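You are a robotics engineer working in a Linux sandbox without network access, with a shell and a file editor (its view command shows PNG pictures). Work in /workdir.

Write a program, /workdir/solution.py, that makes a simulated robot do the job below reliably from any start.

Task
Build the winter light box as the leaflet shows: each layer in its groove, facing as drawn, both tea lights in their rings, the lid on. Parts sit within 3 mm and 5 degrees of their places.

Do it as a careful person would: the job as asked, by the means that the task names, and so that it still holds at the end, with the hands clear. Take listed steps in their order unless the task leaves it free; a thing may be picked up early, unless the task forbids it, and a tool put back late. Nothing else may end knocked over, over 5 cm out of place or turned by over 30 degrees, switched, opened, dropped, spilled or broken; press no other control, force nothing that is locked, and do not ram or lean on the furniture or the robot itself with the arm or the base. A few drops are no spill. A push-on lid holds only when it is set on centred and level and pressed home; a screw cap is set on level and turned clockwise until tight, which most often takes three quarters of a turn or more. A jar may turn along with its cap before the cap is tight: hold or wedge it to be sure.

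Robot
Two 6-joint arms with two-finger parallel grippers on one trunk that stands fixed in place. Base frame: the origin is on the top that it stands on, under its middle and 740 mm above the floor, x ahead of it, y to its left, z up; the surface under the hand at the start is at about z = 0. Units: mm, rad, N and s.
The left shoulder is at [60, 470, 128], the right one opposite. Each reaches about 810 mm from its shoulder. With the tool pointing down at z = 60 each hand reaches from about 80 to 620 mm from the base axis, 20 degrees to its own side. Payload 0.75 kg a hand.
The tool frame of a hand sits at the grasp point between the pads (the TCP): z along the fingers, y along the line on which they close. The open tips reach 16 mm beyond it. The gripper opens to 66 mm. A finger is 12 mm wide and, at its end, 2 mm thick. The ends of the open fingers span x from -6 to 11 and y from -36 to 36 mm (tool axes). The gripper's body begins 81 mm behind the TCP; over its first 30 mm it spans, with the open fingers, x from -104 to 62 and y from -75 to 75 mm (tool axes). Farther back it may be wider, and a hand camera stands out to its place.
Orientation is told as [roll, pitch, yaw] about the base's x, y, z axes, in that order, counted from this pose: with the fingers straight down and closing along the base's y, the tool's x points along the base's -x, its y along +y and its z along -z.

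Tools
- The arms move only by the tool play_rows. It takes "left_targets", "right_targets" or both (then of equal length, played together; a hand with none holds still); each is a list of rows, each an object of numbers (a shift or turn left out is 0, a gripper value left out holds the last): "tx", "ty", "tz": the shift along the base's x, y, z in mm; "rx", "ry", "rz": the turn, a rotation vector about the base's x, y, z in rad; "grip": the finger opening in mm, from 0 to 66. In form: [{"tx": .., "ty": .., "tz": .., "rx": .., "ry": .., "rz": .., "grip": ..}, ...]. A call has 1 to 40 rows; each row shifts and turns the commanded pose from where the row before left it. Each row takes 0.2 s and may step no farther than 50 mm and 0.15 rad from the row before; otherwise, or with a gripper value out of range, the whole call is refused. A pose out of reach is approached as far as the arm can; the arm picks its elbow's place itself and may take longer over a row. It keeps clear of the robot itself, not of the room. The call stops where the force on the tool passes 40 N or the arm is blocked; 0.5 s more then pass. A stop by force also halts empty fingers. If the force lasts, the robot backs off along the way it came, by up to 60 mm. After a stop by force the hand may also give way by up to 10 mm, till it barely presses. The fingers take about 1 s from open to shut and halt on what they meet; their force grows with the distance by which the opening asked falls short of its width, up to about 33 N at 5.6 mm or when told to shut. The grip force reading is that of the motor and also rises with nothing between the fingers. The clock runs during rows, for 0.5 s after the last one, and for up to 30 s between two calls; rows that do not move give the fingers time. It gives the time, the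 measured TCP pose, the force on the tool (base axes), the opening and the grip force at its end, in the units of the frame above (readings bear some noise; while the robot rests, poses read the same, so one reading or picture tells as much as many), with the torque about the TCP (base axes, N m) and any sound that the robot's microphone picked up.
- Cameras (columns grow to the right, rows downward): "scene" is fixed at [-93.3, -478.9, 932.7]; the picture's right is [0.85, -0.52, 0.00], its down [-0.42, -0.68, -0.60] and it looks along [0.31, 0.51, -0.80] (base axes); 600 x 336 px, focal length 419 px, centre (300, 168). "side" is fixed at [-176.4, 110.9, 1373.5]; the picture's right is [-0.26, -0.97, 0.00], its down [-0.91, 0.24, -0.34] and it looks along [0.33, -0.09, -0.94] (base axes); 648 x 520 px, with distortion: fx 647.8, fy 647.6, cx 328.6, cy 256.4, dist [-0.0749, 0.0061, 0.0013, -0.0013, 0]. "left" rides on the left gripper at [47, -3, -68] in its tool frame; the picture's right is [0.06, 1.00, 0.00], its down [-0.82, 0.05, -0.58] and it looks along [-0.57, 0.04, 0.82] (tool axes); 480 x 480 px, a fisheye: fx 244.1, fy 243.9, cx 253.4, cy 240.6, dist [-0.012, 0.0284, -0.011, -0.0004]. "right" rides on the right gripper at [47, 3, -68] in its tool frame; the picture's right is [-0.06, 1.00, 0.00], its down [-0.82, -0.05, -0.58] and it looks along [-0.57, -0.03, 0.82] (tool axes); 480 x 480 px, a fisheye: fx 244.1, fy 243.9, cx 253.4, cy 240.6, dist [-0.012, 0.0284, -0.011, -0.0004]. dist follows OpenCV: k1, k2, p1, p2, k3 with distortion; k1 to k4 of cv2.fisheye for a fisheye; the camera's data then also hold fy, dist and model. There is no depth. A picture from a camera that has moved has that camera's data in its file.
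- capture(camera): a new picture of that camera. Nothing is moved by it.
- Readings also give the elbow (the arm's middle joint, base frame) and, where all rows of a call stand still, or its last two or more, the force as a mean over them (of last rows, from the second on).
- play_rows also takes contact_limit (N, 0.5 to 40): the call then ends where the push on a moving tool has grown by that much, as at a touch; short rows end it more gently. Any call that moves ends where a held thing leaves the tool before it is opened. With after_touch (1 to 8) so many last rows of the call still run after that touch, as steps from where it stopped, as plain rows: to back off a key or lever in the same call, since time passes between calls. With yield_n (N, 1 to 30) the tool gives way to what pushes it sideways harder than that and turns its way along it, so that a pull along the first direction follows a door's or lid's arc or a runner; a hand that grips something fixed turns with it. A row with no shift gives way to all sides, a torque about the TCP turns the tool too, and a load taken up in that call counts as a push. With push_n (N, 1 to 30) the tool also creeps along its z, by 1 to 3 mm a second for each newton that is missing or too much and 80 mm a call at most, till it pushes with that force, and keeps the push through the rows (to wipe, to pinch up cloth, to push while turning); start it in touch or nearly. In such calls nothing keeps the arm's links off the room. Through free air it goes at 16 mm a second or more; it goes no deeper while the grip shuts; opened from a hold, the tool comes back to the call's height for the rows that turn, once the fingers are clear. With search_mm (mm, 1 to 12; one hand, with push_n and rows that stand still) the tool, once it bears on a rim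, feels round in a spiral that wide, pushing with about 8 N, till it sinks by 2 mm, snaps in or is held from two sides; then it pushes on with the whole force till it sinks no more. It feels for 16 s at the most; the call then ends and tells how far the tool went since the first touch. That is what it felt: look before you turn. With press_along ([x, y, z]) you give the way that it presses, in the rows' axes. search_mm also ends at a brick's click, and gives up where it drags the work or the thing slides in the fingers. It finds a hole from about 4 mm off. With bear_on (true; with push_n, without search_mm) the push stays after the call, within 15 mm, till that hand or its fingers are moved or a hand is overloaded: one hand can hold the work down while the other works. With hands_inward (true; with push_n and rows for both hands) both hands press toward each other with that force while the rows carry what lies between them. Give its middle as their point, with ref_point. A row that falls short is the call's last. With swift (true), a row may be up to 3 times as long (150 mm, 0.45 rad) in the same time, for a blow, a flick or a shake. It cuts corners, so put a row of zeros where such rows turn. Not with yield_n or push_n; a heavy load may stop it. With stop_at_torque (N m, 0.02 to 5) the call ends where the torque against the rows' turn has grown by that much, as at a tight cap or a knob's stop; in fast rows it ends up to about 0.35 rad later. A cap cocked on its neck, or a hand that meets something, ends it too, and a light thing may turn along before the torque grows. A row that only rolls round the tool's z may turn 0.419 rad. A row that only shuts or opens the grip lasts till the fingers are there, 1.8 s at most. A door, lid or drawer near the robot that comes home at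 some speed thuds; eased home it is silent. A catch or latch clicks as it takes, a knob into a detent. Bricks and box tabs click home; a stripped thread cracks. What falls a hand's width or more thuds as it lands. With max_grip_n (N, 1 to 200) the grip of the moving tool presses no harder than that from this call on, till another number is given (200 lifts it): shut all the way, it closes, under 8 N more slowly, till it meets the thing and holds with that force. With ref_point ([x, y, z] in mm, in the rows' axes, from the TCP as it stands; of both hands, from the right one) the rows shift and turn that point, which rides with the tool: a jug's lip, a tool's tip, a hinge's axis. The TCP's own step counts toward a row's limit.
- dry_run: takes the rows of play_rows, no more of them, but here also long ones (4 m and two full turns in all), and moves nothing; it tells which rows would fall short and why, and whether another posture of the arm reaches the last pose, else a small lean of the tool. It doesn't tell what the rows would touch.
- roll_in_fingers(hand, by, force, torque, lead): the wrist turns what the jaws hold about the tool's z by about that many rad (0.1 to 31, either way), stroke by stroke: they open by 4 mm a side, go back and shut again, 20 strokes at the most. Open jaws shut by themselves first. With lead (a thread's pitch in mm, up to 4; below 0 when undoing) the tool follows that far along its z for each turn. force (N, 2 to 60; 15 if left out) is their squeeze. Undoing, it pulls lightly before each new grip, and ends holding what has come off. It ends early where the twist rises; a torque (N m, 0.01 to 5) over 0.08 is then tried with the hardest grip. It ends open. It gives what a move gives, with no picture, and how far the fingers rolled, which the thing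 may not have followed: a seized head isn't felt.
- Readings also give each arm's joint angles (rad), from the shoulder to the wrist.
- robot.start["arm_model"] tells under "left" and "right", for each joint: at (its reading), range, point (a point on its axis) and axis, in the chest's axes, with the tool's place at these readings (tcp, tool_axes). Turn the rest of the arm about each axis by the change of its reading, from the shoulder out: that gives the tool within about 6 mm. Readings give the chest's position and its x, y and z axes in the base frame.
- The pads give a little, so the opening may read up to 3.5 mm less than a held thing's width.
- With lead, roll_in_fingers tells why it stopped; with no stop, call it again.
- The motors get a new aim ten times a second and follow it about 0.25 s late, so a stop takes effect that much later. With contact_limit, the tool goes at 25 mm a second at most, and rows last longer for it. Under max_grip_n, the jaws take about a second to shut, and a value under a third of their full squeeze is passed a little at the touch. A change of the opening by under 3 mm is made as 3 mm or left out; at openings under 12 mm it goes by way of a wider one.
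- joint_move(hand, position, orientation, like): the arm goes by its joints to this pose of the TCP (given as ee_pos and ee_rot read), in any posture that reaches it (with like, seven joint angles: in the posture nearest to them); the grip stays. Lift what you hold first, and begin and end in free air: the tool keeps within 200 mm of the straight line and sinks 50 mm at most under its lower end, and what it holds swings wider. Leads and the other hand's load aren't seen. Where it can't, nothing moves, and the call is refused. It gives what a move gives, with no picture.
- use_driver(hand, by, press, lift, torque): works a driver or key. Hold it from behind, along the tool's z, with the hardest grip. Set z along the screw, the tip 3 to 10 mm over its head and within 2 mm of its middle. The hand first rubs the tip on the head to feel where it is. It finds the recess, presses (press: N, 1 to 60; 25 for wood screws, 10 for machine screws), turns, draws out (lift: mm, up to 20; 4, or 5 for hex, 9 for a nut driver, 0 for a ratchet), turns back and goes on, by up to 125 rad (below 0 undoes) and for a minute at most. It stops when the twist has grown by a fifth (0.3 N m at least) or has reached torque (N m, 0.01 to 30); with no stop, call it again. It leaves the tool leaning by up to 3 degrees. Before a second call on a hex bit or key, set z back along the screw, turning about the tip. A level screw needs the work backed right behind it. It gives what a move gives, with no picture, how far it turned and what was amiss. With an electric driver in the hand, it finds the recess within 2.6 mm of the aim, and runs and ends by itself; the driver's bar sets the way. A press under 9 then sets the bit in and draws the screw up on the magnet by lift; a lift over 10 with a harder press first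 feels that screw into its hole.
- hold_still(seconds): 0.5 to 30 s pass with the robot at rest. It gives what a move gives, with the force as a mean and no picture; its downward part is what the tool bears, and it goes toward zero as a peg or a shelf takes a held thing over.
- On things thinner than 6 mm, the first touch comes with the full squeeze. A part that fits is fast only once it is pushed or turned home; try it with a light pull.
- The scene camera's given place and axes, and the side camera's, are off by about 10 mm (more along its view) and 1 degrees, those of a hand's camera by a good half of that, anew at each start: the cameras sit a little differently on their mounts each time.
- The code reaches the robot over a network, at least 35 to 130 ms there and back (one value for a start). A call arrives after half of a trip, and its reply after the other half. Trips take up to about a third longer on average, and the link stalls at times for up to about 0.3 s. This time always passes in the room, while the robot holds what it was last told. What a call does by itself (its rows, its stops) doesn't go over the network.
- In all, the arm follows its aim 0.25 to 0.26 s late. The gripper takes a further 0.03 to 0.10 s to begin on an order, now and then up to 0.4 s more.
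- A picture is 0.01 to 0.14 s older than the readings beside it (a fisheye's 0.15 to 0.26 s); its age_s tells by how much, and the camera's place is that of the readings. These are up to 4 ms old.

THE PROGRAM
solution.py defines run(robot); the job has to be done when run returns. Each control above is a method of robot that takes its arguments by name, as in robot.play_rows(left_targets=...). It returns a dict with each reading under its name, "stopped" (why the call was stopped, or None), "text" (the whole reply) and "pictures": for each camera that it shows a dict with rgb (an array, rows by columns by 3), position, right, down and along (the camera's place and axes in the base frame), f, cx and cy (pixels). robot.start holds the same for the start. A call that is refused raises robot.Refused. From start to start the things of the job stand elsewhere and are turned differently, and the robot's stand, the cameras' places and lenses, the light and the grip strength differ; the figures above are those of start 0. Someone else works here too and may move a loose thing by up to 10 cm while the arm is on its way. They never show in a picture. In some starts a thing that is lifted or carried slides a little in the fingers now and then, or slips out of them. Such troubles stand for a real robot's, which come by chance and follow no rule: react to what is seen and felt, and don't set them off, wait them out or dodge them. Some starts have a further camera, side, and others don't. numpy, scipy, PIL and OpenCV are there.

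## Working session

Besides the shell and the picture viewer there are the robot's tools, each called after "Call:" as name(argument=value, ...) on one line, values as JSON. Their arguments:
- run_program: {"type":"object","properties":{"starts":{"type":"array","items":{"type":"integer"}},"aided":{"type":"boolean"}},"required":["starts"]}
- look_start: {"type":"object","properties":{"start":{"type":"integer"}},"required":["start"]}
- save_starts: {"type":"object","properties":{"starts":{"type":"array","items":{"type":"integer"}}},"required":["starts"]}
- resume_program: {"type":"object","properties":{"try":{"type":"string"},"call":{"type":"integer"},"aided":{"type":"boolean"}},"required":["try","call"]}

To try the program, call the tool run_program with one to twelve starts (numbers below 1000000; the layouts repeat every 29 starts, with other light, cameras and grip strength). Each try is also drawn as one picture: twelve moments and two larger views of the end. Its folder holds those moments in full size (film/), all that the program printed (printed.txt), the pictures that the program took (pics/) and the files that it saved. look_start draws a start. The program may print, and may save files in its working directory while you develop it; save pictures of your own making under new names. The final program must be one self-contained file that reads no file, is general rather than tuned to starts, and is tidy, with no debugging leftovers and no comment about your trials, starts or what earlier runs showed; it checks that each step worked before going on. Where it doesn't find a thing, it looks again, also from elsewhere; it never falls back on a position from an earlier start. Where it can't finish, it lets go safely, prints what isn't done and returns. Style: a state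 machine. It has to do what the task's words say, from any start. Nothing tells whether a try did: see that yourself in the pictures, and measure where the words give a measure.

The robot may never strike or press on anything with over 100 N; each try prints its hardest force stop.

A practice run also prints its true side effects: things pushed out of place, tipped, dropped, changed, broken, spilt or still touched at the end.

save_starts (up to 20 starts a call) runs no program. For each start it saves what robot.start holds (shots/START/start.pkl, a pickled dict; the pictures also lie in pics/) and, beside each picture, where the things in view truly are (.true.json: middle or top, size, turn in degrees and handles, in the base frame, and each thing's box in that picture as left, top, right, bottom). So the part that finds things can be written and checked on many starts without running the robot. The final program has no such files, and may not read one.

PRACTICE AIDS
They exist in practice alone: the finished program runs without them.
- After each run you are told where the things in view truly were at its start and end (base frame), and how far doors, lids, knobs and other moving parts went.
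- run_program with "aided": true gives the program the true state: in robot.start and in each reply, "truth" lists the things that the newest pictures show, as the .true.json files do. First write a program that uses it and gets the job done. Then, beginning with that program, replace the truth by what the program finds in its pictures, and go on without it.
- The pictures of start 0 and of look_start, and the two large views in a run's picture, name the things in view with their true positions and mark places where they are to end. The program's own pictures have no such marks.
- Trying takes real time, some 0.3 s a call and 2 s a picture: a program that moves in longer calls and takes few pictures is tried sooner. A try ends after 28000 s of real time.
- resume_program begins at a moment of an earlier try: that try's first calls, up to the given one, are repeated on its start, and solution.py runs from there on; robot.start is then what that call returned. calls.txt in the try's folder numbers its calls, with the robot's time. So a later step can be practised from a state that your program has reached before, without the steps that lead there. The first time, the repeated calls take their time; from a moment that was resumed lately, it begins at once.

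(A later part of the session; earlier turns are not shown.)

```bash
cd /workdir && ls && wc -l src/*.py devtail.py && cat build.py && cat src/00_head.py src/10_geometry.py src/15_arm_model.py src/20_camera.py
```

```text
build.py
cams.pkl
colours.pkl
dev.py
devtail.py
exp1.py
exp2.py
finger.pkl
kin.py
lim.py
mont.py
old
pics
pics.py
replay.py
runs
shots
solution.py
src
start0
summ2.py
t1.py
t10.py
t2.py
t3.py
t4.py
t5.py
t6.py
t7.py
t8.py
t9.py
view
views.py
views0.pkl
views0b.pkl
   29 src/00_head.py
   78 src/10_geometry.py
   54 src/15_arm_model.py
  107 src/20_camera.py
  251 src/30_fit.py
  128 src/40_shapes.py
  185 src/50_arm.py
  119 src/60_parts.py
   58 src/70_scene.py
  158 src/75_plan.py
  125 src/80_machine.py
   82 devtail.py
 1374 total
import glob,sys
s='\n\n'.join(open(f).read() for f in sorted(glob.glob('/workdir/src/*.py')))
if 'final' not in sys.argv: s+=open('/workdir/devtail.py').read()
for a in sys.argv[1:]:
    if a.endswith('.py'): s+='\n'+open(a).read()
open('/workdir/solution.py','w').write(s);compile(s,'solution.py','exec');print(len(s.split('\n')),'lines')
"""Builds the winter light box: two tea lights, seven layers and the lid.

The hand cameras do all the measuring. Wire models of the kit are fitted to their pictures,
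which tells where the hands, the case and the held part are. One hand works while the other
watches from the side. A state machine (class Builder) takes each part through the same steps.

Lengths are in mm. The kit's frame and the case's frame have their origin on the table under
the middle of the case, with x toward the leaflet.
"""
import math
from enum import Enum, auto

import cv2
import numpy as np
from scipy.linalg import block_diag
from scipy.optimize import linear_sum_assignment
from scipy.spatial.transform import Rotation

BOARD_TOP, CASE_FLOOR, RING_TOP, CASE_TOP = 6.0, 13.4, 18.5, 107.0
STANDS = [(3, 200), (53, 200), (103, 200), (153, 200), (53, -200), (103, -200), (153, -200)]
GROOVES = [7.0 - 13 * i for i in range(7)]
GROOVE_WIDTH = 3.8
RINGS = [(54.0, 34.0), (54.0, -34.0)]
LAYER_ORDER = ["blue", "purple", "teal", "green", "brown", "white", "red"]
LID_SEAT = (-32.0, 0.0, 97.0)


class Setback(Exception):
    """A step did not work out."""
# ---------------------------------------------------------------------------
# Poses
# ---------------------------------------------------------------------------
X, Y, Z = np.eye(3)
TOOL_DOWN = np.diag([-1.0, 1.0, -1.0])


def turn(vector):
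    return cv2.Rodrigues(np.asarray(vector, float))[0]


def turn_vector(matrix):
    return Rotation.from_matrix(matrix).as_rotvec()


def pose(position=(0, 0, 0), axes=np.eye(3)):
    T = np.eye(4)
    T[:3, :3], T[:3, 3] = axes, position
    return T


def flat_pose(x, y, yaw, z=0.0):
    return pose((x, y, z), turn(Z * yaw))


def inverse(T):
    return pose(-T[:3, :3].T @ T[:3, 3], T[:3, :3].T)


def apply(T, points):
    return np.asarray(points, float) @ T[:3, :3].T + T[:3, 3]


def nudged(T, delta):
    """T shifted and turned in its own axes."""
    return T @ pose(delta[:3], turn(delta[3:]))


def offset(T0, T1):
    """The delta with nudged(T0, delta) == T1."""
    D = inverse(T0) @ T1
    return np.r_[D[:3, 3], turn_vector(D[:3, :3])]


def yaw_of(T):
    return math.atan2(T[1, 0], T[0, 0])


def tilt_of(T):
    return math.acos(min(1.0, T[2, 2]))


def wrap(angle, period=2 * math.pi):
    return (angle + period / 2) % period - period / 2


def spread(shift, degrees):
    """Covariance of a pose delta from its standard deviations in mm and degrees."""
    return np.diag(np.r_[np.broadcast_to(shift, 3), np.radians(np.broadcast_to(degrees, 3))] ** 2)


def unit(v):
    return v / (np.linalg.norm(v, axis=-1, keepdims=True) + 1e-12)


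def effort(T0, T1):
    """The size of a move in mm, with a turn counted as the way of a point 250 mm out."""
    delta = offset(T0, T1)
    return max(np.linalg.norm(delta[:3]), 250 * np.linalg.norm(delta[3:]))


def raised(T, height):
    return pose(Z * height) @ T


def tool_axes(yaw, tilt):
    """The tool facing `yaw` degrees from ahead, its fingers `tilt` degrees forward from straight down."""
    return turn(Z * math.radians(yaw)) @ turn(Y * math.radians(-tilt)) @ TOOL_DOWN
# ---------------------------------------------------------------------------
# The arms' geometry
# ---------------------------------------------------------------------------
JOINT_LOW = np.array([-3.054, -1.815, 0.035, -3.054, -1.833, -3.054])
JOINT_HIGH = np.array([3.054, 1.222, 3.107, 3.054, 2.199, 3.054])
JOINT_READINGS = [0, 1, 3, 4, 5, 6]
LINKS = np.array([[0, 0, 0], [0, 0, 0], [59.55, 0, 300], [0, 0, 200], [0, 0, 100], [0, 0, 100]])
TOOL_LENGTH, WRIST_LENGTH, FOREARM = 99.7, 199.7, 300.0
UPPER_ARM, ELBOW_CRANK = math.hypot(59.55, 300), math.atan2(59.55, 300)


class Posture:
    """An arm's joints, with the places of its axes and of its tool."""

    def __init__(self, side, q):
        self.side, self.q = side, np.asarray(q, float)
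        R, p = np.eye(3), shoulder(side)
        self.axes, self.joints = np.zeros((6, 3)), np.zeros((6, 3))
        for j, axis in enumerate((-side * Z, Y, Y, -side * Z, Y, -side * Z)):
            p = p + R @ LINKS[j]
            self.axes[j], self.joints[j] = R @ axis, p
            R = R @ turn(axis * self.q[j])
        self.tool = pose(p + TOOL_LENGTH * R[:, 2], R)

    def slopes(self):
        """How the tool moves with each joint, in the tool's axes."""
        R = self.tool[:3, :3]
        return np.vstack([R.T @ np.cross(self.axes, self.tool[:3, 3] - self.joints).T, R.T @ self.axes.T])

    def weight_torques(self):
        """The torques (N m) with which the arm's weight pulls at the joints."""
        places = np.vstack([(self.joints[1:5] + self.joints[2:6]) / 2, apply(self.tool, (-10, 0, -110))])
        weights = 0.00981 * np.array([0.8, 0.35, 0.35, 0.2, 0.7])
        return np.array([self.axes[j] @ np.cross(weights[max(j - 1, 0):] @ (places[max(j - 1, 0):] - self.joints[j]), -Z)
                         for j in range(6)])


def shoulder(side):
    return np.array([60.0, 470.0 * side, 128.0])


def joints_for(side, T, margin=0.0):
    """The joint angles (elbow up) that put the tool at T, or None if they come too near a limit."""
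    x, y, z = T[:3, 3] - WRIST_LENGTH * T[:3, 2] - shoulder(side)
    out = math.hypot(x, y)
    cosine = (out * out + z * z - UPPER_ARM ** 2 - FOREARM ** 2) / (2 * UPPER_ARM * FOREARM)
    if abs(cosine) > math.cos(4 * margin):
        return None
    swing, bend = math.atan2(y, x), math.acos(cosine)
    upper = math.atan2(out, z) - math.atan2(FOREARM * math.sin(bend), UPPER_ARM + FOREARM * math.cos(bend))
    W = (turn(Z * swing) @ turn(Y * (upper + bend))).T @ T[:3, :3]
    q = np.array([-side * swing, upper - ELBOW_CRANK, bend + ELBOW_CRANK, -side * math.atan2(W[1, 2], W[0, 2]),
                  math.acos(np.clip(W[2, 2], -1, 1)), -side * math.atan2(W[2, 1], -W[2, 0])])
    return q if np.all(q > JOINT_LOW + margin) and np.all(q < JOINT_HIGH - margin) else None
# ---------------------------------------------------------------------------
# Pictures
# ---------------------------------------------------------------------------
FISHEYE_RADIUS = 272
# A tint is the logarithm of red over green, of blue over green and, scaled down, of the brightness.
TINTS = {"board": (0.10, -0.17, 0.69), "wood": (0.21, -0.38, 0.71), "white": (0.04, -0.08, 0.77),
         "blue": (-0.15, 0.22, 0.68), "purple": (0.21, 0.19, 0.72), "teal": (-0.35, -0.07, 0.69),
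         "green": (-0.22, -0.29, 0.72), "brown": (0.25, -0.24, 0.68), "red": (0.85, 0.03, 0.70)}


def tint_of(rgb):
    level = np.log(rgb + 12)
    return np.stack([level[..., 0] - level[..., 1], level[..., 2] - level[..., 1], 0.15 * level.mean(-1)], -1)


def likeness(tints, colour):
    """How well tints match a named colour, from 0 to 1; strong colours are allowed to vary more."""
    width = 0.04 + 0.25 * math.dist(TINTS[colour], TINTS["board"])
    return 1 / (1 + (((tints - TINTS[colour]) / width) ** 2).sum(-1))


class Picture:
    """One camera picture with its lens model and the maps that fitting needs."""
    BINS = 8

    def __init__(self, data):
        self.rgb = np.asarray(data["rgb"]).astype(np.float32)
        self.height, self.width = self.rgb.shape[:2]
        self.focal = np.array([data["f"], data.get("fy", data["f"])], float)
        self.centre = np.array([data["cx"], data["cy"]], float)
        self.dist = np.asarray(data.get("dist", np.zeros(5)), float)
        self.fisheye = data.get("model") == "fisheye"
        u, _, vt = np.linalg.svd(np.array([data["right"], data["down"], data["along"]], float).T)
        self.stated = pose(data["position"], u @ vt)
        self.smooth = cv2.GaussianBlur(self.rgb, (0, 0), 0.7)
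        self.tints = tint_of(cv2.GaussianBlur(self.rgb, (0, 0), 1.0))
        self.usable = np.zeros((self.height, self.width), np.uint8)
        self.usable[3:-3, 3:-3] = 1
        if self.fisheye:
            v, u = np.indices(self.usable.shape)
            self.usable[np.hypot(u - self.centre[0], v - self.centre[1]) > FISHEYE_RADIUS] = 0
        self._edge_maps = {}

    def project(self, q):
        """Pixels of points in the camera's axes."""
        k = self.dist
        if self.fisheye:
            r = np.hypot(q[..., 0], q[..., 1]) + 1e-9
            t = np.minimum(np.arctan2(r, q[..., 2]), 1.6)
            t2 = t * t
            m = q[..., :2] * (t * (1 + t2 * (k[0] + t2 * (k[1] + t2 * (k[2] + t2 * k[3])))) / r)[..., None]
        else:
            m = np.clip(q[..., :2] / np.maximum(q[..., 2:], 1e-3), -1.5, 1.5)
            x, y = m[..., 0], m[..., 1]
            r2 = x * x + y * y
            g = 1 + r2 * (k[0] + r2 * (k[1] + r2 * k[4]))
            m = np.stack([x * g + 2 * k[2] * x * y + k[3] * (r2 + 2 * x * x),
                          y * g + k[2] * (r2 + 2 * y * y) + 2 * k[3] * x * y], -1)
        return m * self.focal + self.centre

    def project_slope(self, q):
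        """Pixels, and how they change with the points."""
        uv = self.project(q)
        return uv, np.stack([(self.project(q + 0.01 * e) - uv) * 100 for e in (X, Y, Z)], -1)

    def rays(self, uv):
        """Unit directions of pixels in the camera's axes."""
        uv = np.asarray(uv, float).reshape(-1, 1, 2)
        K = np.array([[self.focal[0], 0, self.centre[0]], [0, self.focal[1], self.centre[1]], Z])
        m = (cv2.fisheye.undistortPoints if self.fisheye else cv2.undistortPoints)(uv, K, self.dist)
        return unit(np.c_[m.reshape(-1, 2), np.ones(len(m))])

    def lookup(self, image, uv):
        """Nearest pixels of a map; points outside the picture take its border."""
        return image[np.clip(np.rint(uv[..., 1]), 0, self.height - 1).astype(int),
                     np.clip(np.rint(uv[..., 0]), 0, self.width - 1).astype(int)]

    def sees(self, uv):
        return self.lookup(self.usable, uv) > 0

    def profiles(self, uv, normal, reach):
        """Colour change along short lines across edges: steps, strength, signed change."""
        steps = np.arange(-reach - 0.5, reach + 0.6, 0.5)
        along = normal[:, ::-1] * [1, -1]
        line = uv[:, None] + normal[:, None] * steps[None, :, None]
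        colour = sum(cv2.remap(self.smooth, (line + k * along[:, None]).astype(np.float32), None,
                               cv2.INTER_CUBIC, borderMode=cv2.BORDER_REPLICATE) for k in (-1.2, 0, 1.2)) / 3
        change = colour[:, 2:] - colour[:, :-2]
        strength = np.linalg.norm(change, axis=2) * self.sees(line[:, 1:-1])
        return steps[1:-1], strength, colour[:, 1:-1]

    def edge_maps(self, blur):
        """For each edge direction, how near each pixel is to an edge of that direction."""
        if "sharp" not in self._edge_maps:
            level = np.log(cv2.GaussianBlur(self.rgb, (0, 0), 1.0) + 25)
            gx, gy = (cv2.Sobel(level, cv2.CV_32F, i, 1 - i, scale=0.125) for i in (1, 0))
            xx, yy, xy = (gx * gx).sum(2), (gy * gy).sum(2), (gx * gy).sum(2)
            size = np.sqrt(np.hypot(xx - yy, 2 * xy)) * self.usable
            size = size * size / (size * size + 0.05 ** 2)
            angle = np.arctan2(2 * xy, xx - yy)
            self._edge_maps["sharp"] = [size * np.maximum(np.cos(angle - 2 * np.pi * b / self.BINS), 0) ** 4
                                        for b in range(self.BINS)]
        if blur not in self._edge_maps:
            maps = np.stack([cv2.GaussianBlur(m.astype(np.float32), (0, 0), blur)
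                             for m in self._edge_maps["sharp"]], -1)
            self._edge_maps[blur] = np.sqrt(maps)
        return self._edge_maps[blur]
```

```bash
cd /workdir && cat src/30_fit.py src/40_shapes.py
```

```text
# ---------------------------------------------------------------------------
# Fitting wire models to pictures
# ---------------------------------------------------------------------------
class Shape:
    """Points along a thing's edges, boxes that stand for its bulk, and patches of known colour."""

    def __init__(self):
        self.points, self.tangents = np.zeros((0, 3)), np.zeros((0, 3))
        self.faces = np.zeros((0, 2, 3))
        self.boxes = np.zeros((0, 2, 3))
        self.rounds, self.patches = [], []

    def add(self, points, tangents, faces=0.0):
        self.points = np.vstack([self.points, points])
        self.tangents = np.vstack([self.tangents, np.broadcast_to(tangents, (len(points), 3))])
        self.faces = np.vstack([self.faces, np.broadcast_to(faces, (len(points), 2, 3))])

    def line(self, a, b, step, faces=0.0):
        """A straight edge; faces are the normals of the two faces at it, each times its width."""
        a, b = np.array(a, float), np.array(b, float)
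        count = max(1, round(math.dist(a, b) / step))
        self.add(a + np.outer((np.arange(count) + 0.5) / count, b - a), unit(b - a), faces)

    def path(self, corners, step):
        for a, b in zip(corners, corners[1:]):
            self.line(a, b, step)

    def circle(self, centre, radius, count):
        a = np.arange(count) * 2 * np.pi / count
        self.add(centre + radius * np.c_[np.cos(a), np.sin(a), 0 * a], np.c_[-np.sin(a), np.cos(a), 0 * a])

    def box(self, a, b):
        self.boxes = np.vstack([self.boxes, [[np.minimum(a, b), np.maximum(a, b)]]])

    def block(self, a, b, step):
        """A box with its twelve edges."""
        self.box(a, b)
        middle, half = np.add(a, b) / 2, np.diag(np.abs(np.subtract(b, a)) / 2)
        for along, u, v in (np.roll(half, k, 0) for k in range(3)):
            for i, j in ((1, 1), (1, -1), (-1, 1), (-1, -1)):
                faces = 2 * np.array([i * unit(u) * v.sum(), j * unit(v) * u.sum()])
                self.line(middle + i * u + j * v - along, middle + i * u + j * v + along, step, faces)

    def turned(self, profile, count):
        """A convex body about the z axis, from (radius, height) pairs; only its outline shows."""
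        a = np.arange(72) * 2 * np.pi / 72
        self.rounds.append((np.vstack([np.c_[r * np.cos(a), r * np.sin(a), z + 0 * a] for r, z in profile]), count))

    def patch(self, points, colour, weight):
        """Points that have this colour or, with a negative weight, that do not."""
        self.patches.append((np.array(points, float), colour, weight))

    def edges_from(self, eye):
        """The edge points, and their directions, that can be told apart from this place."""
        back = eye - self.points
        widths = np.einsum("nij,nj->ni", self.faces, back) / (back * back).sum(1, keepdims=True)
        keep = (widths.min(1) <= 0) & (widths.max(1) >= 0) | (widths.min(1) > 0.012)
        points, tangents = [self.points[keep]], [self.tangents[keep]]
        for vertices, count in self.rounds:
            rays = unit(vertices - eye)
            ahead = unit(rays.mean(0))
            right = unit(np.cross(ahead, (0.36, 0.48, 0.8)))
            flat = rays @ np.c_[right, np.cross(ahead, right)] / np.maximum(rays @ ahead, 0.02)[:, None]
            ring = vertices[cv2.convexHull((1000 * flat).astype(np.float32), returnPoints=False).ravel()]
            sides = np.roll(ring, -1, 0) - ring
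            lengths = np.linalg.norm(sides, axis=1)
            ends = np.cumsum(lengths)
            at = (np.arange(count) + 0.5) / count * ends[-1]
            side = np.searchsorted(ends, at)
            tangents.append(unit(sides)[side])
            points.append(ring[side] + tangents[-1] * (at - ends[side] + lengths[side])[:, None])
        return np.vstack(points), np.vstack(tangents)

    def hides(self, eye, points, margin):
        """Which of the points lie behind this shape (all in its own axes)."""
        if not len(self.boxes):
            return np.zeros(len(points), bool)
        ray = points - eye
        ray = 1 / np.where(np.abs(ray) < 1e-9, 1e-9, ray)
        low = (self.boxes[:, 0] - margin - eye) * ray[:, None]
        high = (self.boxes[:, 1] + margin - eye) * ray[:, None]
        enter, leave = np.minimum(low, high).max(2), np.maximum(low, high).min(2)
        return ((enter < leave) & (enter < 1) & (leave > 0)).any(1)


class Node:
    """A pose to be estimated, of a thing (with a shape) or of a camera (with a picture).

    It is given relative to its parent node, or to the base frame if it has none."""

    def __init__(self, T, cov=None, shape=None, picture=None, parent=None):
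        self.T, self.cov, self.shape, self.picture, self.parent = T, cov, shape, picture, parent

    @property
    def world(self):
        return self.T if self.parent is None else self.parent.world @ self.T

    def chain(self):
        return [self] + (self.parent.chain() if self.parent else [])


def point_slopes(node, world_points):
    """How points that ride on a node move with that node's delta, in base axes."""
    T = node.world
    R, arm = T[:3, :3], world_points - T[:3, 3]
    return np.concatenate([np.broadcast_to(R, (len(arm), 3, 3)),
                           np.cross(R.T[None], arm[:, None]).transpose(0, 2, 1)], 2)


def in_view(camera, thing, points, others):
    """Which points of a thing (in its own axes) the camera can see, and their pixels."""
    eye = camera.world[:3, 3]
    uv = camera.picture.project(apply(inverse(camera.world) @ thing.world, points))
    keep = camera.picture.sees(uv)
    for other in [thing] + [o for o in others if o is not thing]:
        if keep.any():
            into = inverse(other.world)
            keep[keep] = ~other.shape.hides(apply(into, eye), apply(into @ thing.world, points[keep]), -0.15)
    return keep, uv


class Sighting:
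    """The edge points of one thing that one camera should see."""

    def __init__(self, camera, thing, others=()):
        self.camera, self.thing = camera, thing
        eye = apply(inverse(thing.world), camera.world[:3, 3])
        points, tangents = thing.shape.edges_from(eye)
        keep, uv = in_view(camera, thing, points, others)
        keep = np.flatnonzero(keep & (np.linalg.norm(np.cross(tangents, unit(points - eye)), axis=1) > 0.15))
        keep = keep[np.unique(uv[keep] // 3 @ (1, 1000), return_index=True)[1]]
        self.points, self.tangents = points[keep], tangents[keep]
        self.hit = np.zeros(len(keep), bool)

    def linearise(self, free):
        """Pixels, edge normals and the pixels' slopes for the deltas of the free nodes."""
        view = inverse(self.camera.world)
        world = apply(self.thing.world, self.points)
        uv, slope = self.camera.picture.project_slope(apply(view, world))
        slope = slope @ view[:3, :3]
        along = unit(np.einsum("nij,nj->ni", slope, self.tangents @ self.thing.world[:3, :3].T))
        J = np.zeros((len(uv), 2, 6 * len(free)))
        for i, node in enumerate(free):
            sign = (node in self.thing.chain()) - (node in self.camera.chain())
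            if sign:
                J[:, :, 6 * i:6 * i + 6] = sign * slope @ point_slopes(node, world)
        return uv, along[:, ::-1] * [-1, 1], J


def sweep(camera, shape, places, others, count):
    """Roughest fit: the few flat poses (x, y, yaw, z) at which the shape's colours match best."""
    picture, view = camera.picture, inverse(camera.world)
    for other in others:
        into = inverse(other.world)
        places = places[~other.shape.hides(apply(into, camera.world[:3, 3]), apply(into, places[:, [0, 1, 3]] + 15 * Z), 0)]
    x, y, yaw, z = places.T
    cos, sin, score = np.cos(yaw), np.sin(yaw), np.zeros(len(places))
    for points, colour, weight in shape.patches:
        match = (likeness(picture.tints, colour) - 0.3) * picture.usable * weight / len(points)
        for a, b, c in points:
            score += picture.lookup(match, picture.project(apply(view, np.c_[x + a * cos - b * sin, y + a * sin + b * cos, z + c])))
    for _ in range(count if len(places) else 0):
        best = score.argmax()
        if score[best] < 0.1:
            break
        yield flat_pose(*places[best])
        score[np.hypot(x - x[best], y - y[best]) < 30] = 0


def grid(*axes):
    return np.stack(np.meshgrid(*axes), -1).reshape(-1, len(axes)).astype(float)


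WIDE_SEARCH, FINE_SEARCH = ((6, 1200), (3, 600), (1.5, 400)), ((3, 300), (1.5, 200))


def search(node, sightings, rounds=WIDE_SEARCH):
    """Coarse fit: tries poses of one node from its prior and moves it to the best one."""
    sightings = [s for s in sightings if len(s.points)]
    if not sightings:
        return
    rng = np.random.default_rng(0)
    root = np.linalg.cholesky(node.cov + 1e-12 * np.eye(6))
    parts = []
    for s in sightings:
        uv, normal, J = s.linearise([node])
        pick = rng.permutation(len(uv))[:max(40, 500 * len(uv) // sum(len(k.points) for k in sightings))]
        bins = np.rint(np.arctan2(normal[:, 1], normal[:, 0]) / np.pi * Picture.BINS).astype(int) % Picture.BINS
        parts.append((s.camera.picture, uv[pick], bins[pick], J[pick] @ root))
    seeds, width = np.zeros((1, 6)), 1.1
    for blur, count in rounds:
        for _ in range(3):
            tries = np.vstack([seeds, seeds[rng.integers(len(seeds), size=count)] + width * rng.normal(size=(count, 6))])
            score, total = 0.0, 0
            for picture, uv, bins, J in parts:
                at = uv + (tries @ J.reshape(-1, 6).T).reshape(len(tries), -1, 2)
                u = np.clip(at[..., 0] + 0.5, 0, picture.width - 1).astype(int)
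                v = np.clip(at[..., 1] + 0.5, 0, picture.height - 1).astype(int)
                score, total = score + picture.edge_maps(blur)[v, u, bins].sum(1), total + len(uv)
            score = score / total - 0.0015 * (tries ** 2).sum(1)
            seeds, width = tries[np.argsort(-score)[:25]], width * 0.68
    node.T = nudged(node.T, root @ seeds[0])


def refine(free, sightings, priors=None, widths=(3.0, 2.0, 1.3, 0.9, 0.7, 0.7)):
    """Fine fit: pulls the models' edges onto the pictures' edges.

    Moves the free nodes and returns their covariance. Each sighting's `hit` then tells which of
    its points lie on an edge."""
    priors = priors or [n.T for n in free]
    stiffness = block_diag(*[np.linalg.inv(n.cov + 1e-12 * np.eye(6)) for n in free])
    information = stiffness
    sightings = [s for s in sightings if len(s.points)]
    for width in widths:
        rows, found, worth = [], [], []
        for s in sightings:
            uv, normal, J = s.linearise(free)
            steps, strength, colour = s.camera.picture.profiles(uv, normal, math.ceil(2.5 * width + 1))
            before, here, after = strength[:, :-2], strength[:, 1:-1], strength[:, 2:]
            contrast = here / (colour[:, 1:-1].mean(2) + 25)
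            peak = (here > before) & (here >= after) & (before > 0) & (after > 0)
            found.append(steps[1:-1] + 0.25 * (before - after) / np.minimum(before - 2 * here + after, -1e-6))
            worth.append(peak * contrast ** 2 / (contrast ** 2 + 0.07 ** 2))
            rows.append(np.einsum("ni,nij->nj", normal, J))
        if not rows:
            break
        A, found, worth = np.vstack(rows), np.vstack(found), np.vstack(worth)
        away = np.concatenate([offset(p, n.T) for p, n in zip(priors, free)])
        delta = np.zeros(len(away))
        for _ in range(5):
            gap = np.where(worth > 0, found - (A @ delta)[:, None], 0)
            share = worth * np.exp(-0.5 * (gap / width) ** 2)
            share /= share.sum(1, keepdims=True) + 0.15
            weight = share.sum(1) / (2.0 * width) ** 2
            pull = (share * gap).sum(1) / (2.0 * width) ** 2
            information = stiffness + (A.T * weight) @ A
            delta += np.linalg.solve(information, A.T @ pull - stiffness @ (away + delta))
        for i, node in enumerate(free):
            node.T = nudged(node.T, delta[6 * i:6 * i + 6])
        first = 0
        for s in sightings:
            part = slice(first, first + len(s.points))
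            s.hit = (worth[part] * (np.abs(gap[part]) < 0.9)).max(1) > 0.3
            first = part.stop
    return np.linalg.inv(information)


def support(sightings, things):
    """The share of these things' edge points that were found in the pictures."""
    hits = [s.hit for s in sightings if s.thing in things]
    return sum(h.sum() for h in hits) / max(sum(map(len, hits)), 25)
# ---------------------------------------------------------------------------
# Shapes of the kit's parts and of the robot
# ---------------------------------------------------------------------------
def kit_shape():
    s = Shape()
    s.path([(x, y, BOARD_TOP) for x, y in ((-107, -330), (-107, 330), (192.5, 330), (192.5, -330), (-107, -330))], 12)
    for x, y in STANDS:
        for k in (1, -1):
            s.block((x + 2.05 * k, y - 44.9, 0), (x + 9.85 * k, y + 44.9, 21.75), 9)
    s.patch([(x + k, y + u, 22) for x, y in STANDS for k in (-6, 6) for u in (-30, 0, 30)], "wood", 0.5)
    s.patch([(x, y + u, z) for x, y in STANDS for u in (-50, 0, 50) for z in (30, 92)], "board", -0.5)
    s.patch([(x, y, 6) for x in (-90, 115, 170) for y in (-305, -100, -50, 0, 50, 100, 305)], "board", 0.5)
    s.patches += CASE.patches
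    above = s.points[:, 2] >= BOARD_TOP
    s.points, s.tangents, s.faces = s.points[above], s.tangents[above], s.faces[above]
    return s


def case_shape():
    s = Shape()
    s.box((-80, -70, BOARD_TOP), (80, 70, CASE_FLOOR))
    s.line((-80, -58, CASE_FLOOR), (-80, 58, CASE_FLOOR), 6)
    s.line((80, -70, CASE_FLOOR), (80, 70, CASE_FLOOR), 6)
    flanks = [-80] + [x + k * GROOVE_WIDTH / 2 for x in sorted(GROOVES) for k in (-1, 1)] + [16]
    for k in (1, -1):
        outside, bottom, face = 70 * k, 64 * k, 58.5 * k
        s.box((-80, face, CASE_FLOOR), (16, outside, CASE_TOP - 4))
        s.box((-80, bottom, CASE_FLOOR), (16, outside, CASE_TOP))
        s.line((18, outside, CASE_FLOOR), (80, outside, CASE_FLOOR), 5)
        s.line((-80, outside, CASE_TOP), (16, outside, CASE_TOP), 4)
        for x in (-80, 16):
            s.line((x, outside, CASE_FLOOR), (x, outside, CASE_TOP), 6)
            s.line((x, face, CASE_FLOOR), (x, face, CASE_TOP - 4), 6)
            s.line((x, outside, CASE_TOP), (x, bottom, CASE_TOP), 3)
        for a, b in zip(flanks[::2], flanks[1::2]):
            s.path([(a + 2, bottom, CASE_TOP), (a + 2, face, CASE_TOP),
                    (b - 2, face, CASE_TOP), (b - 2, bottom, CASE_TOP)], 2.7)
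        for x in flanks[1:-1]:
            s.line((x, face, CASE_FLOOR + 5), (x, face, CASE_TOP - 5), 12)
        for x in GROOVES:
            s.line((x - 2.5, bottom, CASE_TOP), (x + 2.5, bottom, CASE_TOP), 2.5)
    for x, y in RINGS:
        for radius in (19.9, 23.4):
            s.circle(np.array([x, y, RING_TOP]), radius, 24)
    s.patch(np.vstack([grid((-70, -30, 10), (-64, 64), (30, 65, 100)), grid((26, 72), (-62, 0, 62), [14])]), "wood", 1.0)
    s.patch(np.vstack([grid((-70, -20, 30, 70), (-86, 86), [6]), grid((-96, 96), (-60, 0, 60), [6])]), "wood", -0.5)
    return s


def layer_shape():
    s = Shape()
    s.block((-1.45, -62.85, -45.85), (1.45, 62.85, 45.85), 2.5)
    return s


def light_shape():
    s = Shape()
    s.turned([(18.75, 0), (18.75, 17.7)], 70)
    s.circle(17.7 * Z, 18.75, 50)
    s.turned([(2.6, 17.7), (4.45, 24.2), (1, 37)], 24)
    s.box((-17, -8, 0), (17, 8, 17.5))
    s.box((-8, -17, 0), (8, 17, 17.5))
    s.box((-2, -2, 17), (2, 2, 31))
    around = np.array([apply(flat_pose(0, 0, k * math.pi / 5), X) for k in range(10)])
    s.patch(13 * around + 18 * Z, "white", 1.0)
    s.patch(27 * around + 10 * Z, "white", -1.0)
    s.patch([22 * Z], "wood", 0.5)
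    return s


def lid_shape():
    s = Shape()
    s.block((-51.8, -73.7, 0), (51.8, 73.7, 12.75), 3)
    s.turned([(6.9, 18.2), (10.6, 20.7), (10.6, 32.8), (7.4, 34.8), (0.1, 36)], 40)
    s.box((-7, -7, 12), (7, 7, 34))
    s.patch(grid((-44, 44), (-66, -22, 22, 66), [13]), "red", 1.0)
    s.patch(np.vstack([grid((-63, 63), (-60, 0, 60), [8]), grid((-40, 40), (-85, 85), [8])]), "red", -0.5)
    return s


def boxes_shape(*boxes):
    s = Shape()
    for a, b in boxes:
        s.box(a, b)
    return s


def finger_points(opening, *edges):
    """Edges of one finger, measured from its pad, as pairs of end points on both fingers."""
    return [(np.array(edges) + Y * opening / 2) * (1, k, 1) for k in (1, -1)]


def finger_shape(opening):
    """The finger edges that the hand's own camera sees."""
    s = Shape()
    for edges in finger_points(opening, ((6, 0.02, 17.79), (-1, -0.07, 17.63)), ((-2.94, 0.15, 15), (-27.39, 7.03, -52)),
                               ((8.12, 2.59, 16), (16.45, 21.1, -26)), ((-1.49, 2.68, -8), (-16.76, 6.93, -50))):
        for (a, b), step in zip(edges, (1.2, 3, 2.3, 4.5)):
            s.line(a, b, step)
    return s


def finger_hulls(opening):
    """Points around the bulk of each finger."""
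    share = np.linspace(0, 1, 7)[:, None, None]
    return [(edges[:, 0] * (1 - share) + edges[:, 1] * share).reshape(-1, 3)
            for edges in finger_points(opening, ((-2, 0, 17.7), (-29, 7.4, -56)), ((7.7, 0, 17.7), (22, 7.4, -56)),
                                       ((-2, 2, 17.7), (-29, 32, -56)), ((7.8, 2, 17.7), (22, 34, -56)))]


def hand_shape():
    """The hand behind its fingers: rail, camera, housing and wrist."""
    s = Shape()
    s.block((-30, -77, -108), (28, 77, -78), 12)
    s.block((28, -11, -94), (66, 11, -62), 12)
    s.block((-108, -32, -150), (-30, 32, -100), 14)
    s.block((-33, -33, -230), (33, 33, -108), 22)
    s.line((0, -77, -78), (0, 77, -78), 12)
    return s


CASE, LAYER, LIGHT, LID, HAND = case_shape(), layer_shape(), light_shape(), lid_shape(), hand_shape()
KIT = kit_shape()
LEAFLET = boxes_shape(((0, -245, 0), (80, 245, 295)))
LEAFLET_POSE = pose((207, 0, 0), turn(Y * math.radians(25)))
TRUNK = boxes_shape(((-120, -45, 0), (40, 45, 900)), *[((60 - r, y - r, 0), (60 + r, y + r, top))
                                                       for y in (470, -470) for r, top in ((90, 25), (55, 190))])
LINK = boxes_shape(((-42, -42, -40), (42, 42, 340)))
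```

```bash
cd /workdir && cat src/50_arm.py src/60_parts.py src/70_scene.py
```

```text
# ---------------------------------------------------------------------------
# Moving an arm
# ---------------------------------------------------------------------------
JOINT_READING_NOISE = 0.0006
SAG = np.array([0.0, 0.0028, 0.0028, 0.004, 0.004, 0.0])
FRICTION = np.array([0.004, 0.002, 0.003, 0.002, 0.002, 0.002])
FRICTION_UNDER_LOAD = np.array([0.0, 0.0012, 0.001, 0.0, 0.0, 0.0])
BRISK, CALM, GENTLE = 34.0, 14.0, 4.0
WIDE_OPEN = 66.0


class Calibration:
    """Learns from pictures how far the true tool lies from the one that is read.

    A Gaussian process: offsets of the joints and of the shoulder, give under the arm's weight,
    and a rest that varies smoothly with the posture."""
    JOINTS = np.array([0.015, 0.02, 0.02, 0.04, 0.04, 0.04])
    BASE = np.array([6.0, 6.0, 3.0, 0.005, 0.005, 0.015])
    REST = spread(1.3, 0.2)

    def __init__(self):
        self.samples = []
        self.last_miss = np.zeros(6)

    def features(self, posture):
        slopes, back = posture.slopes(), posture.tool[:3, :3].T
        lever = np.cross(np.eye(3), posture.tool[:3, 3] - 250 * X).T
        base = np.block([[back, back @ lever], [np.zeros((3, 3)), back]])
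        return np.hstack([slopes * self.JOINTS, slopes * posture.weight_torques() * 0.002, base * self.BASE])

    def likeness(self, q, width=0.55):
        return np.exp(-0.5 * (((self.q - q) / width) ** 2).sum(-1))

    def reading_noise(self, posture):
        slopes = posture.slopes() * JOINT_READING_NOISE
        return slopes @ slopes.T + spread(0.2, 0.03)

    def learn(self, posture, T, cov):
        error = offset(posture.tool, T)
        self.samples = [s for s in self.samples if np.abs(s[0] - posture.q).max() > 0.04][-59:]
        self.samples.append((posture.q, error, self.features(posture), cov + self.reading_noise(posture)))
        self.q, errors, features, noise = map(np.array, zip(*self.samples))
        self.F = np.vstack(features)
        self.K = np.linalg.inv(self.F @ self.F.T + np.kron(self.likeness(self.q[:, None]), self.REST) + block_diag(*noise))
        self.weights = self.K @ errors.ravel()
        self.last_miss = np.zeros(6)
        self.last_miss = error - self.error(posture)

    def error(self, posture):
        if not self.samples:
            return np.zeros(6)
        return (self.features(posture) @ (self.F.T @ self.weights)
                + self.REST @ (self.likeness(posture.q) @ self.weights.reshape(-1, 6))
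                + self.last_miss * self.likeness(posture.q, 0.25)[-1])

    def doubt(self, posture):
        F = self.features(posture)
        cov = F @ F.T + self.REST
        if self.samples:
            shared = F @ self.F.T + np.kron(self.likeness(posture.q), self.REST)
            cov = cov - shared @ self.K @ shared.T
        return 1.5 * cov + self.reading_noise(posture) + spread(0.8, 0.15)


class Arm:
    """One arm with its hand and camera. Poses given to it are true poses, not readings."""

    def __init__(self, robot, name):
        self.robot, self.name, self.side = robot, name, 1 if name == "left" else -1
        self.calibration = Calibration()
        self.hand = Node(np.eye(4), shape=HAND)
        self.slack = np.zeros(6)
        self.held = None
        self.read(robot.start)
        self.lens = Picture(robot.start["pictures"][name])
        self.mount = inverse(self.hand.T) @ self.lens.stated

    def read(self, reply):
        self.posture = Posture(self.side, np.array(reply[self.name + "_joint angles"])[JOINT_READINGS])
        self.opening = reply[self.name + "_opening"]
        self.hand.T = self.tool_at(self.posture)

    def tool_at(self, posture):
        return nudged(posture.tool, self.calibration.error(posture))

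    def joints_for(self, T, margin=0.0):
        """The joint readings at which the tool is truly at T, or None."""
        error = self.calibration.error(self.posture)
        for passes in (2, 1, 0):
            q = joints_for(self.side, T @ inverse(nudged(np.eye(4), error)), 0.0 if passes else margin)
            if q is None or not passes:
                return q
            error = self.calibration.error(Posture(self.side, q))

    def play(self, rows, **options):
        for first in range(0, len(rows), 40):
            reply = self.robot.play_rows(**{self.name + "_targets": rows[first:first + 40]}, **options)
            self.read(reply)
            if reply["stopped"]:
                self.slack = np.zeros(6)
                raise Setback(f"the {self.name} arm stopped: {reply['stopped']}")

    def command_for(self, q, slack):
        """The command that holds the joints at q against their weight and friction."""
        load = Posture(self.side, q).weight_torques()
        friction = FRICTION + FRICTION_UNDER_LOAD * np.abs(load)
        return Posture(self.side, q - SAG * load + friction * slack).tool, friction

    def follow(self, path, pace):
        """Moves along a list of joint angles, easing in and out, at most `pace` mm a row.

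        The slack tells where each joint stands in the band that its friction leaves it."""
        path = np.vstack([self.posture.q, path])
        tools = [Posture(self.side, q).tool for q in path]
        way = np.cumsum([0.0] + [effort(a, b) + 1e-6 for a, b in zip(tools, tools[1:])])
        time = np.linspace(0, 1, math.ceil(1.5 * way[-1] / pace) + 2)[1:]
        rows, last, (command, friction) = [], path[0], self.command_for(path[0], self.slack)
        for at in way[-1] * time * time * (3 - 2 * time):
            q = np.array([np.interp(at, way, joint) for joint in path.T])
            self.slack, last = np.clip(self.slack + (q - last) / 0.0004, -1, 1), q
            before, (command, friction) = command, self.command_for(q, self.slack)
            step = np.r_[command[:3, 3] - before[:3, 3], turn_vector(command[:3, :3] @ before[:3, :3].T)]
            parts = math.ceil(effort(before, command) / 36 + 1e-6)
            rows += [dict(zip(("tx", "ty", "tz", "rx", "ry", "rz"), (step / parts).tolist()))] * parts
        self.play(rows + [{}])
        miss = last - self.posture.q
        self.slack = np.clip(self.slack + (miss - np.clip(miss, -0.0009, 0.0009)) / friction, -1, 1)

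    def swing(self, q, pace=BRISK):
        self.follow(np.linspace(self.posture.q, q, 16)[1:], pace)

    def glide(self, T, pace=CALM):
        """Moves the tool to T in a straight line."""
        count = math.ceil(effort(self.hand.T, T) / 12 + 1e-6)
        delta = offset(self.hand.T, T)
        path = [self.joints_for(nudged(self.hand.T, delta * (i + 1) / count)) for i in range(count)]
        if any(q is None for q in path) or np.abs(np.diff([self.posture.q] + path, axis=0)).max() > 0.5:
            raise Setback(f"the {self.name} arm cannot reach there")
        self.follow(path, pace)

    def settle(self, T, within):
        """Glides to T, and again while the readings show that the tool is not there."""
        for _ in range(4):
            self.glide(T, CALM if effort(self.hand.T, T) > 20 else GENTLE)
            if math.dist(self.hand.T[:3, 3], T[:3, 3]) < within:
                break

    def grip(self, opening, **options):
        self.play([{"grip": float(opening)}, {}, {}], **options)

    def capture(self):
        return Picture(self.robot.capture(camera=self.name)["pictures"][self.name])

    def find_mount(self):
        """Finds where the camera really sits from how it sees the fingers, wide and half open."""
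        mount = Node(self.mount, spread(5, 0.6))
        views = []
        for opening in (24.0, WIDE_OPEN):
            self.grip(opening)
            views.append((Node(np.eye(4), picture=self.capture(), parent=mount),
                          Node(np.eye(4), shape=finger_shape(self.opening))))
        search(mount, [Sighting(*view) for view in views])
        sightings = [Sighting(*view) for view in views]
        refine([mount], sightings, [self.mount])
        self.mount = mount.T
        return support(sightings, [fingers for _, fingers in views])

    def eye(self):
        """Takes a picture, with the fingers masked out, as a node that rides on the hand."""
        picture = self.capture()
        mask = np.zeros_like(picture.usable)
        for hull in finger_hulls(self.opening):
            uv = picture.project(apply(inverse(self.mount), hull))
            cv2.fillConvexPoly(mask, cv2.convexHull(np.rint(uv).astype(np.int32)), 1)
        picture.usable[cv2.dilate(mask, np.ones((5, 5), np.uint8)) > 0] = 0
        self.hand.cov = self.calibration.doubt(self.posture)
        if self.opening > WIDE_OPEN - 5:
            self.lens = picture
        return Node(self.mount, picture=picture, parent=self.hand)

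    def links(self):
        """The upper arm and the forearm as things to keep clear of."""
        joints, across = self.posture.joints, self.posture.axes[1]
        return [Node(pose(a, np.c_[np.cross(across, unit(b - a)), across, unit(b - a)]), shape=LINK)
                for a, b in ((joints[1], joints[2]), (joints[2], joints[4]))]
# ---------------------------------------------------------------------------
# The parts: how each kind is held and how it goes into its place
# ---------------------------------------------------------------------------
PINCH = np.array([2.5, 0.0, 12.0])


def grasp_at(point, yaw, tilt):
    """The tool's pose, in a part's frame, that has the point between the ends of the pads."""
    axes = tool_axes(yaw, tilt)
    return pose(point - axes @ PINCH, axes)


class Stage:
    """A pose on the way in, relative to the seat, and how nearly (x, y, z) the part must hold it."""

    def __init__(self, T, within, tries=1):
        self.T, self.within, self.tries = T, np.array(within, float), tries


class Part(Node):
    """A thing to be put into the case. `T` is None while its place is not known."""
    shape = None

    def __init__(self, name):
        super().__init__(None, shape=type(self).shape)
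        self.name = name

    def miss(self, target):
        """How far the marked points are from where they lie at the target pose, in its axes."""
        return apply(inverse(target) @ self.world, self.marks) - self.marks


class Light(Part):
    shape, colour = LIGHT, "white"
    marks = np.array([[0.0, 0.0, 0.0]])
    width, open_width, release_width = 38.0, 54.0, 47.0
    hover, lift = 45.0, 45.0
    doubt = spread((4, 4, 3), (7, 7, 0.01))

    def grasps(self, side):
        return [(grasp_at(13.5 * Z, yaw, tilt), 0.06 * abs(tilt))
                for yaw in range(-180, 180, 15) for tilt in (-12, 0, 12, 22, 32)]

    def seats(self):
        return [pose((x, y, CASE_FLOOR)) for x, y in RINGS]

    def turns(self):
        return range(-180, 180, 15)

    def way_in(self, side):
        return [Stage(pose(24 * Z), (3, 3, 4), 2), Stage(pose(7.5 * Z), (0.4, 0.4, 1.2), 8),
                Stage(pose(1.0 * Z), (1.5, 1.5, 1.5), 2)]

    def sits_at(self, seat):
        error = inverse(seat) @ self.world
        return np.hypot(*error[:2, 3]) < 2.2 and abs(error[2, 3]) < 1.6 and tilt_of(error) < math.radians(3.5)


class Layer(Part):
    shape = LAYER
    marks = np.array([[0.0, 63.0, -46.0], [0.0, -63.0, -46.0], [0.0, 0.0, 20.0]])
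    width, open_width, release_width = 3.0, 32.0, 8.0
    hover, lift = 36.0, 112.0
    doubt = spread((2, 4, 2), (2, 2, 1.5))

    def __init__(self, colour, groove):
        super().__init__(colour + " layer")
        self.colour, self.groove = colour, groove

    def grasps(self, side):
        return [(grasp_at(np.array([0, 28 * side, 42.5]), -90 * side, tilt), 0.1 * abs(tilt - 28))
                for tilt in (10, 20, 28, 36, 44)]

    def seats(self):
        return [pose((self.groove, 0, CASE_FLOOR + 46))]

    def turns(self):
        return [0]

    def way_in(self, side):
        """The near corner goes first and finds its groove, then the far one; then the layer levels out."""
        def stage(out, depth, slant, within, tries):
            corner = np.array([0, 63 * side, -46])
            at = corner + (0, (out - 63) * side, CASE_TOP - CASE_FLOOR - depth)
            axes = turn(X * math.radians(-slant * side))
            return Stage(pose(at - axes @ corner, axes), within, tries)

        return [stage(62.0, -15, 4, (3, 3, 4), 2), stage(62.0, -3, 4, (1.0, 1.2, 1.5), 6),
                stage(63.2, 5.5, 4, (1.0, 0.9, 1.8), 5), stage(63.1, 15, 4, (1.5, 2, 2.5), 2),
                stage(63.0, 30, 0, (1.2, 1.5, 3), 2), stage(63.0, 60, 0, (1.5, 1.5, 4), 2),
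                stage(63.0, 86, 0, (2, 2, 4), 1), stage(63.0, 92.5, 0, (2, 2, 1.8), 3)]

    def sits_at(self, seat):
        return np.abs(self.miss(seat)).max() < 2.2


class Lid(Part):
    shape, colour = LID, "red"
    marks = np.array([[x, y, 0.0] for x in (-50, 50) for y in (-72, 72)])
    width, open_width, release_width = 22.0, 46.0, 40.0
    hover, lift = 42.0, 40.0
    doubt = spread((4, 4, 3), (3, 3, 3))

    def grasps(self, side):
        return [(grasp_at(25.5 * Z, yaw, tilt), 0.06 * abs(tilt - 10))
                for yaw in range(-180, 180, 15) for tilt in (0, 10, 20, 30, 40)]

    def seats(self):
        return [pose(LID_SEAT)]

    def turns(self):
        return [0, 180]

    def way_in(self, side):
        return [Stage(pose(28 * Z), (3, 3, 4), 2), Stage(pose(13 * Z), (0.55, 0.55, 1.6), 10),
                Stage(pose(5 * Z), (2, 2, 2.2), 2), Stage(pose(-0.5 * Z), (2, 2, 1.8), 2)]

    def sits_at(self, seat):
        return min(np.abs(self.miss(seat @ flat_pose(0, 0, yaw))).max() for yaw in (0, math.pi)) < 2.2
# ---------------------------------------------------------------------------
# What stands where
# ---------------------------------------------------------------------------
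class Scene:
    """The poses of the kit, the case, the parts and the hands, kept up to date from pictures."""
    CASE_DOUBT = spread((1.5, 1.5, 0.1), (0.12, 0.12, 0.8))

    def __init__(self, arms):
        self.arms = arms
        self.kit = Node(None, shape=KIT)
        self.case = Node(np.eye(4), self.CASE_DOUBT, CASE, parent=self.kit)
        self.leaflet = Node(LEAFLET_POSE, shape=LEAFLET, parent=self.kit)
        self.trunk = Node(np.eye(4), shape=TRUNK)
        self.lights = [Light("first tea light"), Light("second tea light")]
        self.layers = [Layer(colour, x) for colour, x in zip(LAYER_ORDER, GROOVES)]
        self.lid = Lid("lid")
        self.parts = self.lights + self.layers + [self.lid]

    def other(self, arm):
        return self.arms[arm is self.arms[0]]

    def things(self):
        return [] if self.kit.T is None else [self.kit, self.case] + [p for p in self.parts if p.T is not None]

    def blockers(self, hand):
        """All that may stand in the view of this hand's camera."""
        return self.things() + [n for arm in self.arms if arm.hand is not hand for n in [arm.hand] + arm.links()]

    def sightings(self, eyes, things):
        blockers = [self.blockers(eye.parent) for eye in eyes]
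        return [Sighting(eye, thing, others) for eye, others in zip(eyes, blockers) for thing in things]

    def look(self, arms, part=None, doubt=None):
        """Takes a picture with each of these arms and fits their hands, the case and the part.

        Returns the share of the part's edges that were seen where they now are thought to be."""
        eyes = [arm.eye() for arm in arms]
        steady = [t for t in self.things() if t is not part and not any(t.parent is arm.hand for arm in self.arms)]
        in_case = [t for t in steady if self.case in t.chain()]
        self.case.T = flat_pose(*self.case.T[:2, 3], yaw_of(self.case.T))
        free = [arm.hand for arm in arms] + [self.case]
        priors = [n.T for n in free]
        for eye in eyes:
            search(eye.parent, self.sightings([eye], steady))
        search(self.case, self.sightings(eyes, in_case), FINE_SEARCH)
        refine(free, self.sightings(eyes, steady), priors, (2.5, 1.5, 1.0))
        things = steady
        if part:
            part.cov = doubt
            free, priors, things = free + [part], priors + [part.T], steady + [part]
            search(part, self.sightings(eyes, [part]))
            refine(free, self.sightings(eyes, things), priors, (2.0, 1.3))
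        sightings = self.sightings(eyes, things)
        cov = refine(free, sightings, priors, (1.0, 0.7, 0.7))
        for i, arm in enumerate(arms):
            arm.calibration.learn(arm.posture, arm.hand.T, cov[6 * i:6 * i + 6, 6 * i:6 * i + 6])
        self.eyes, self.seen = eyes, sightings
        return support(sightings, [part])
```

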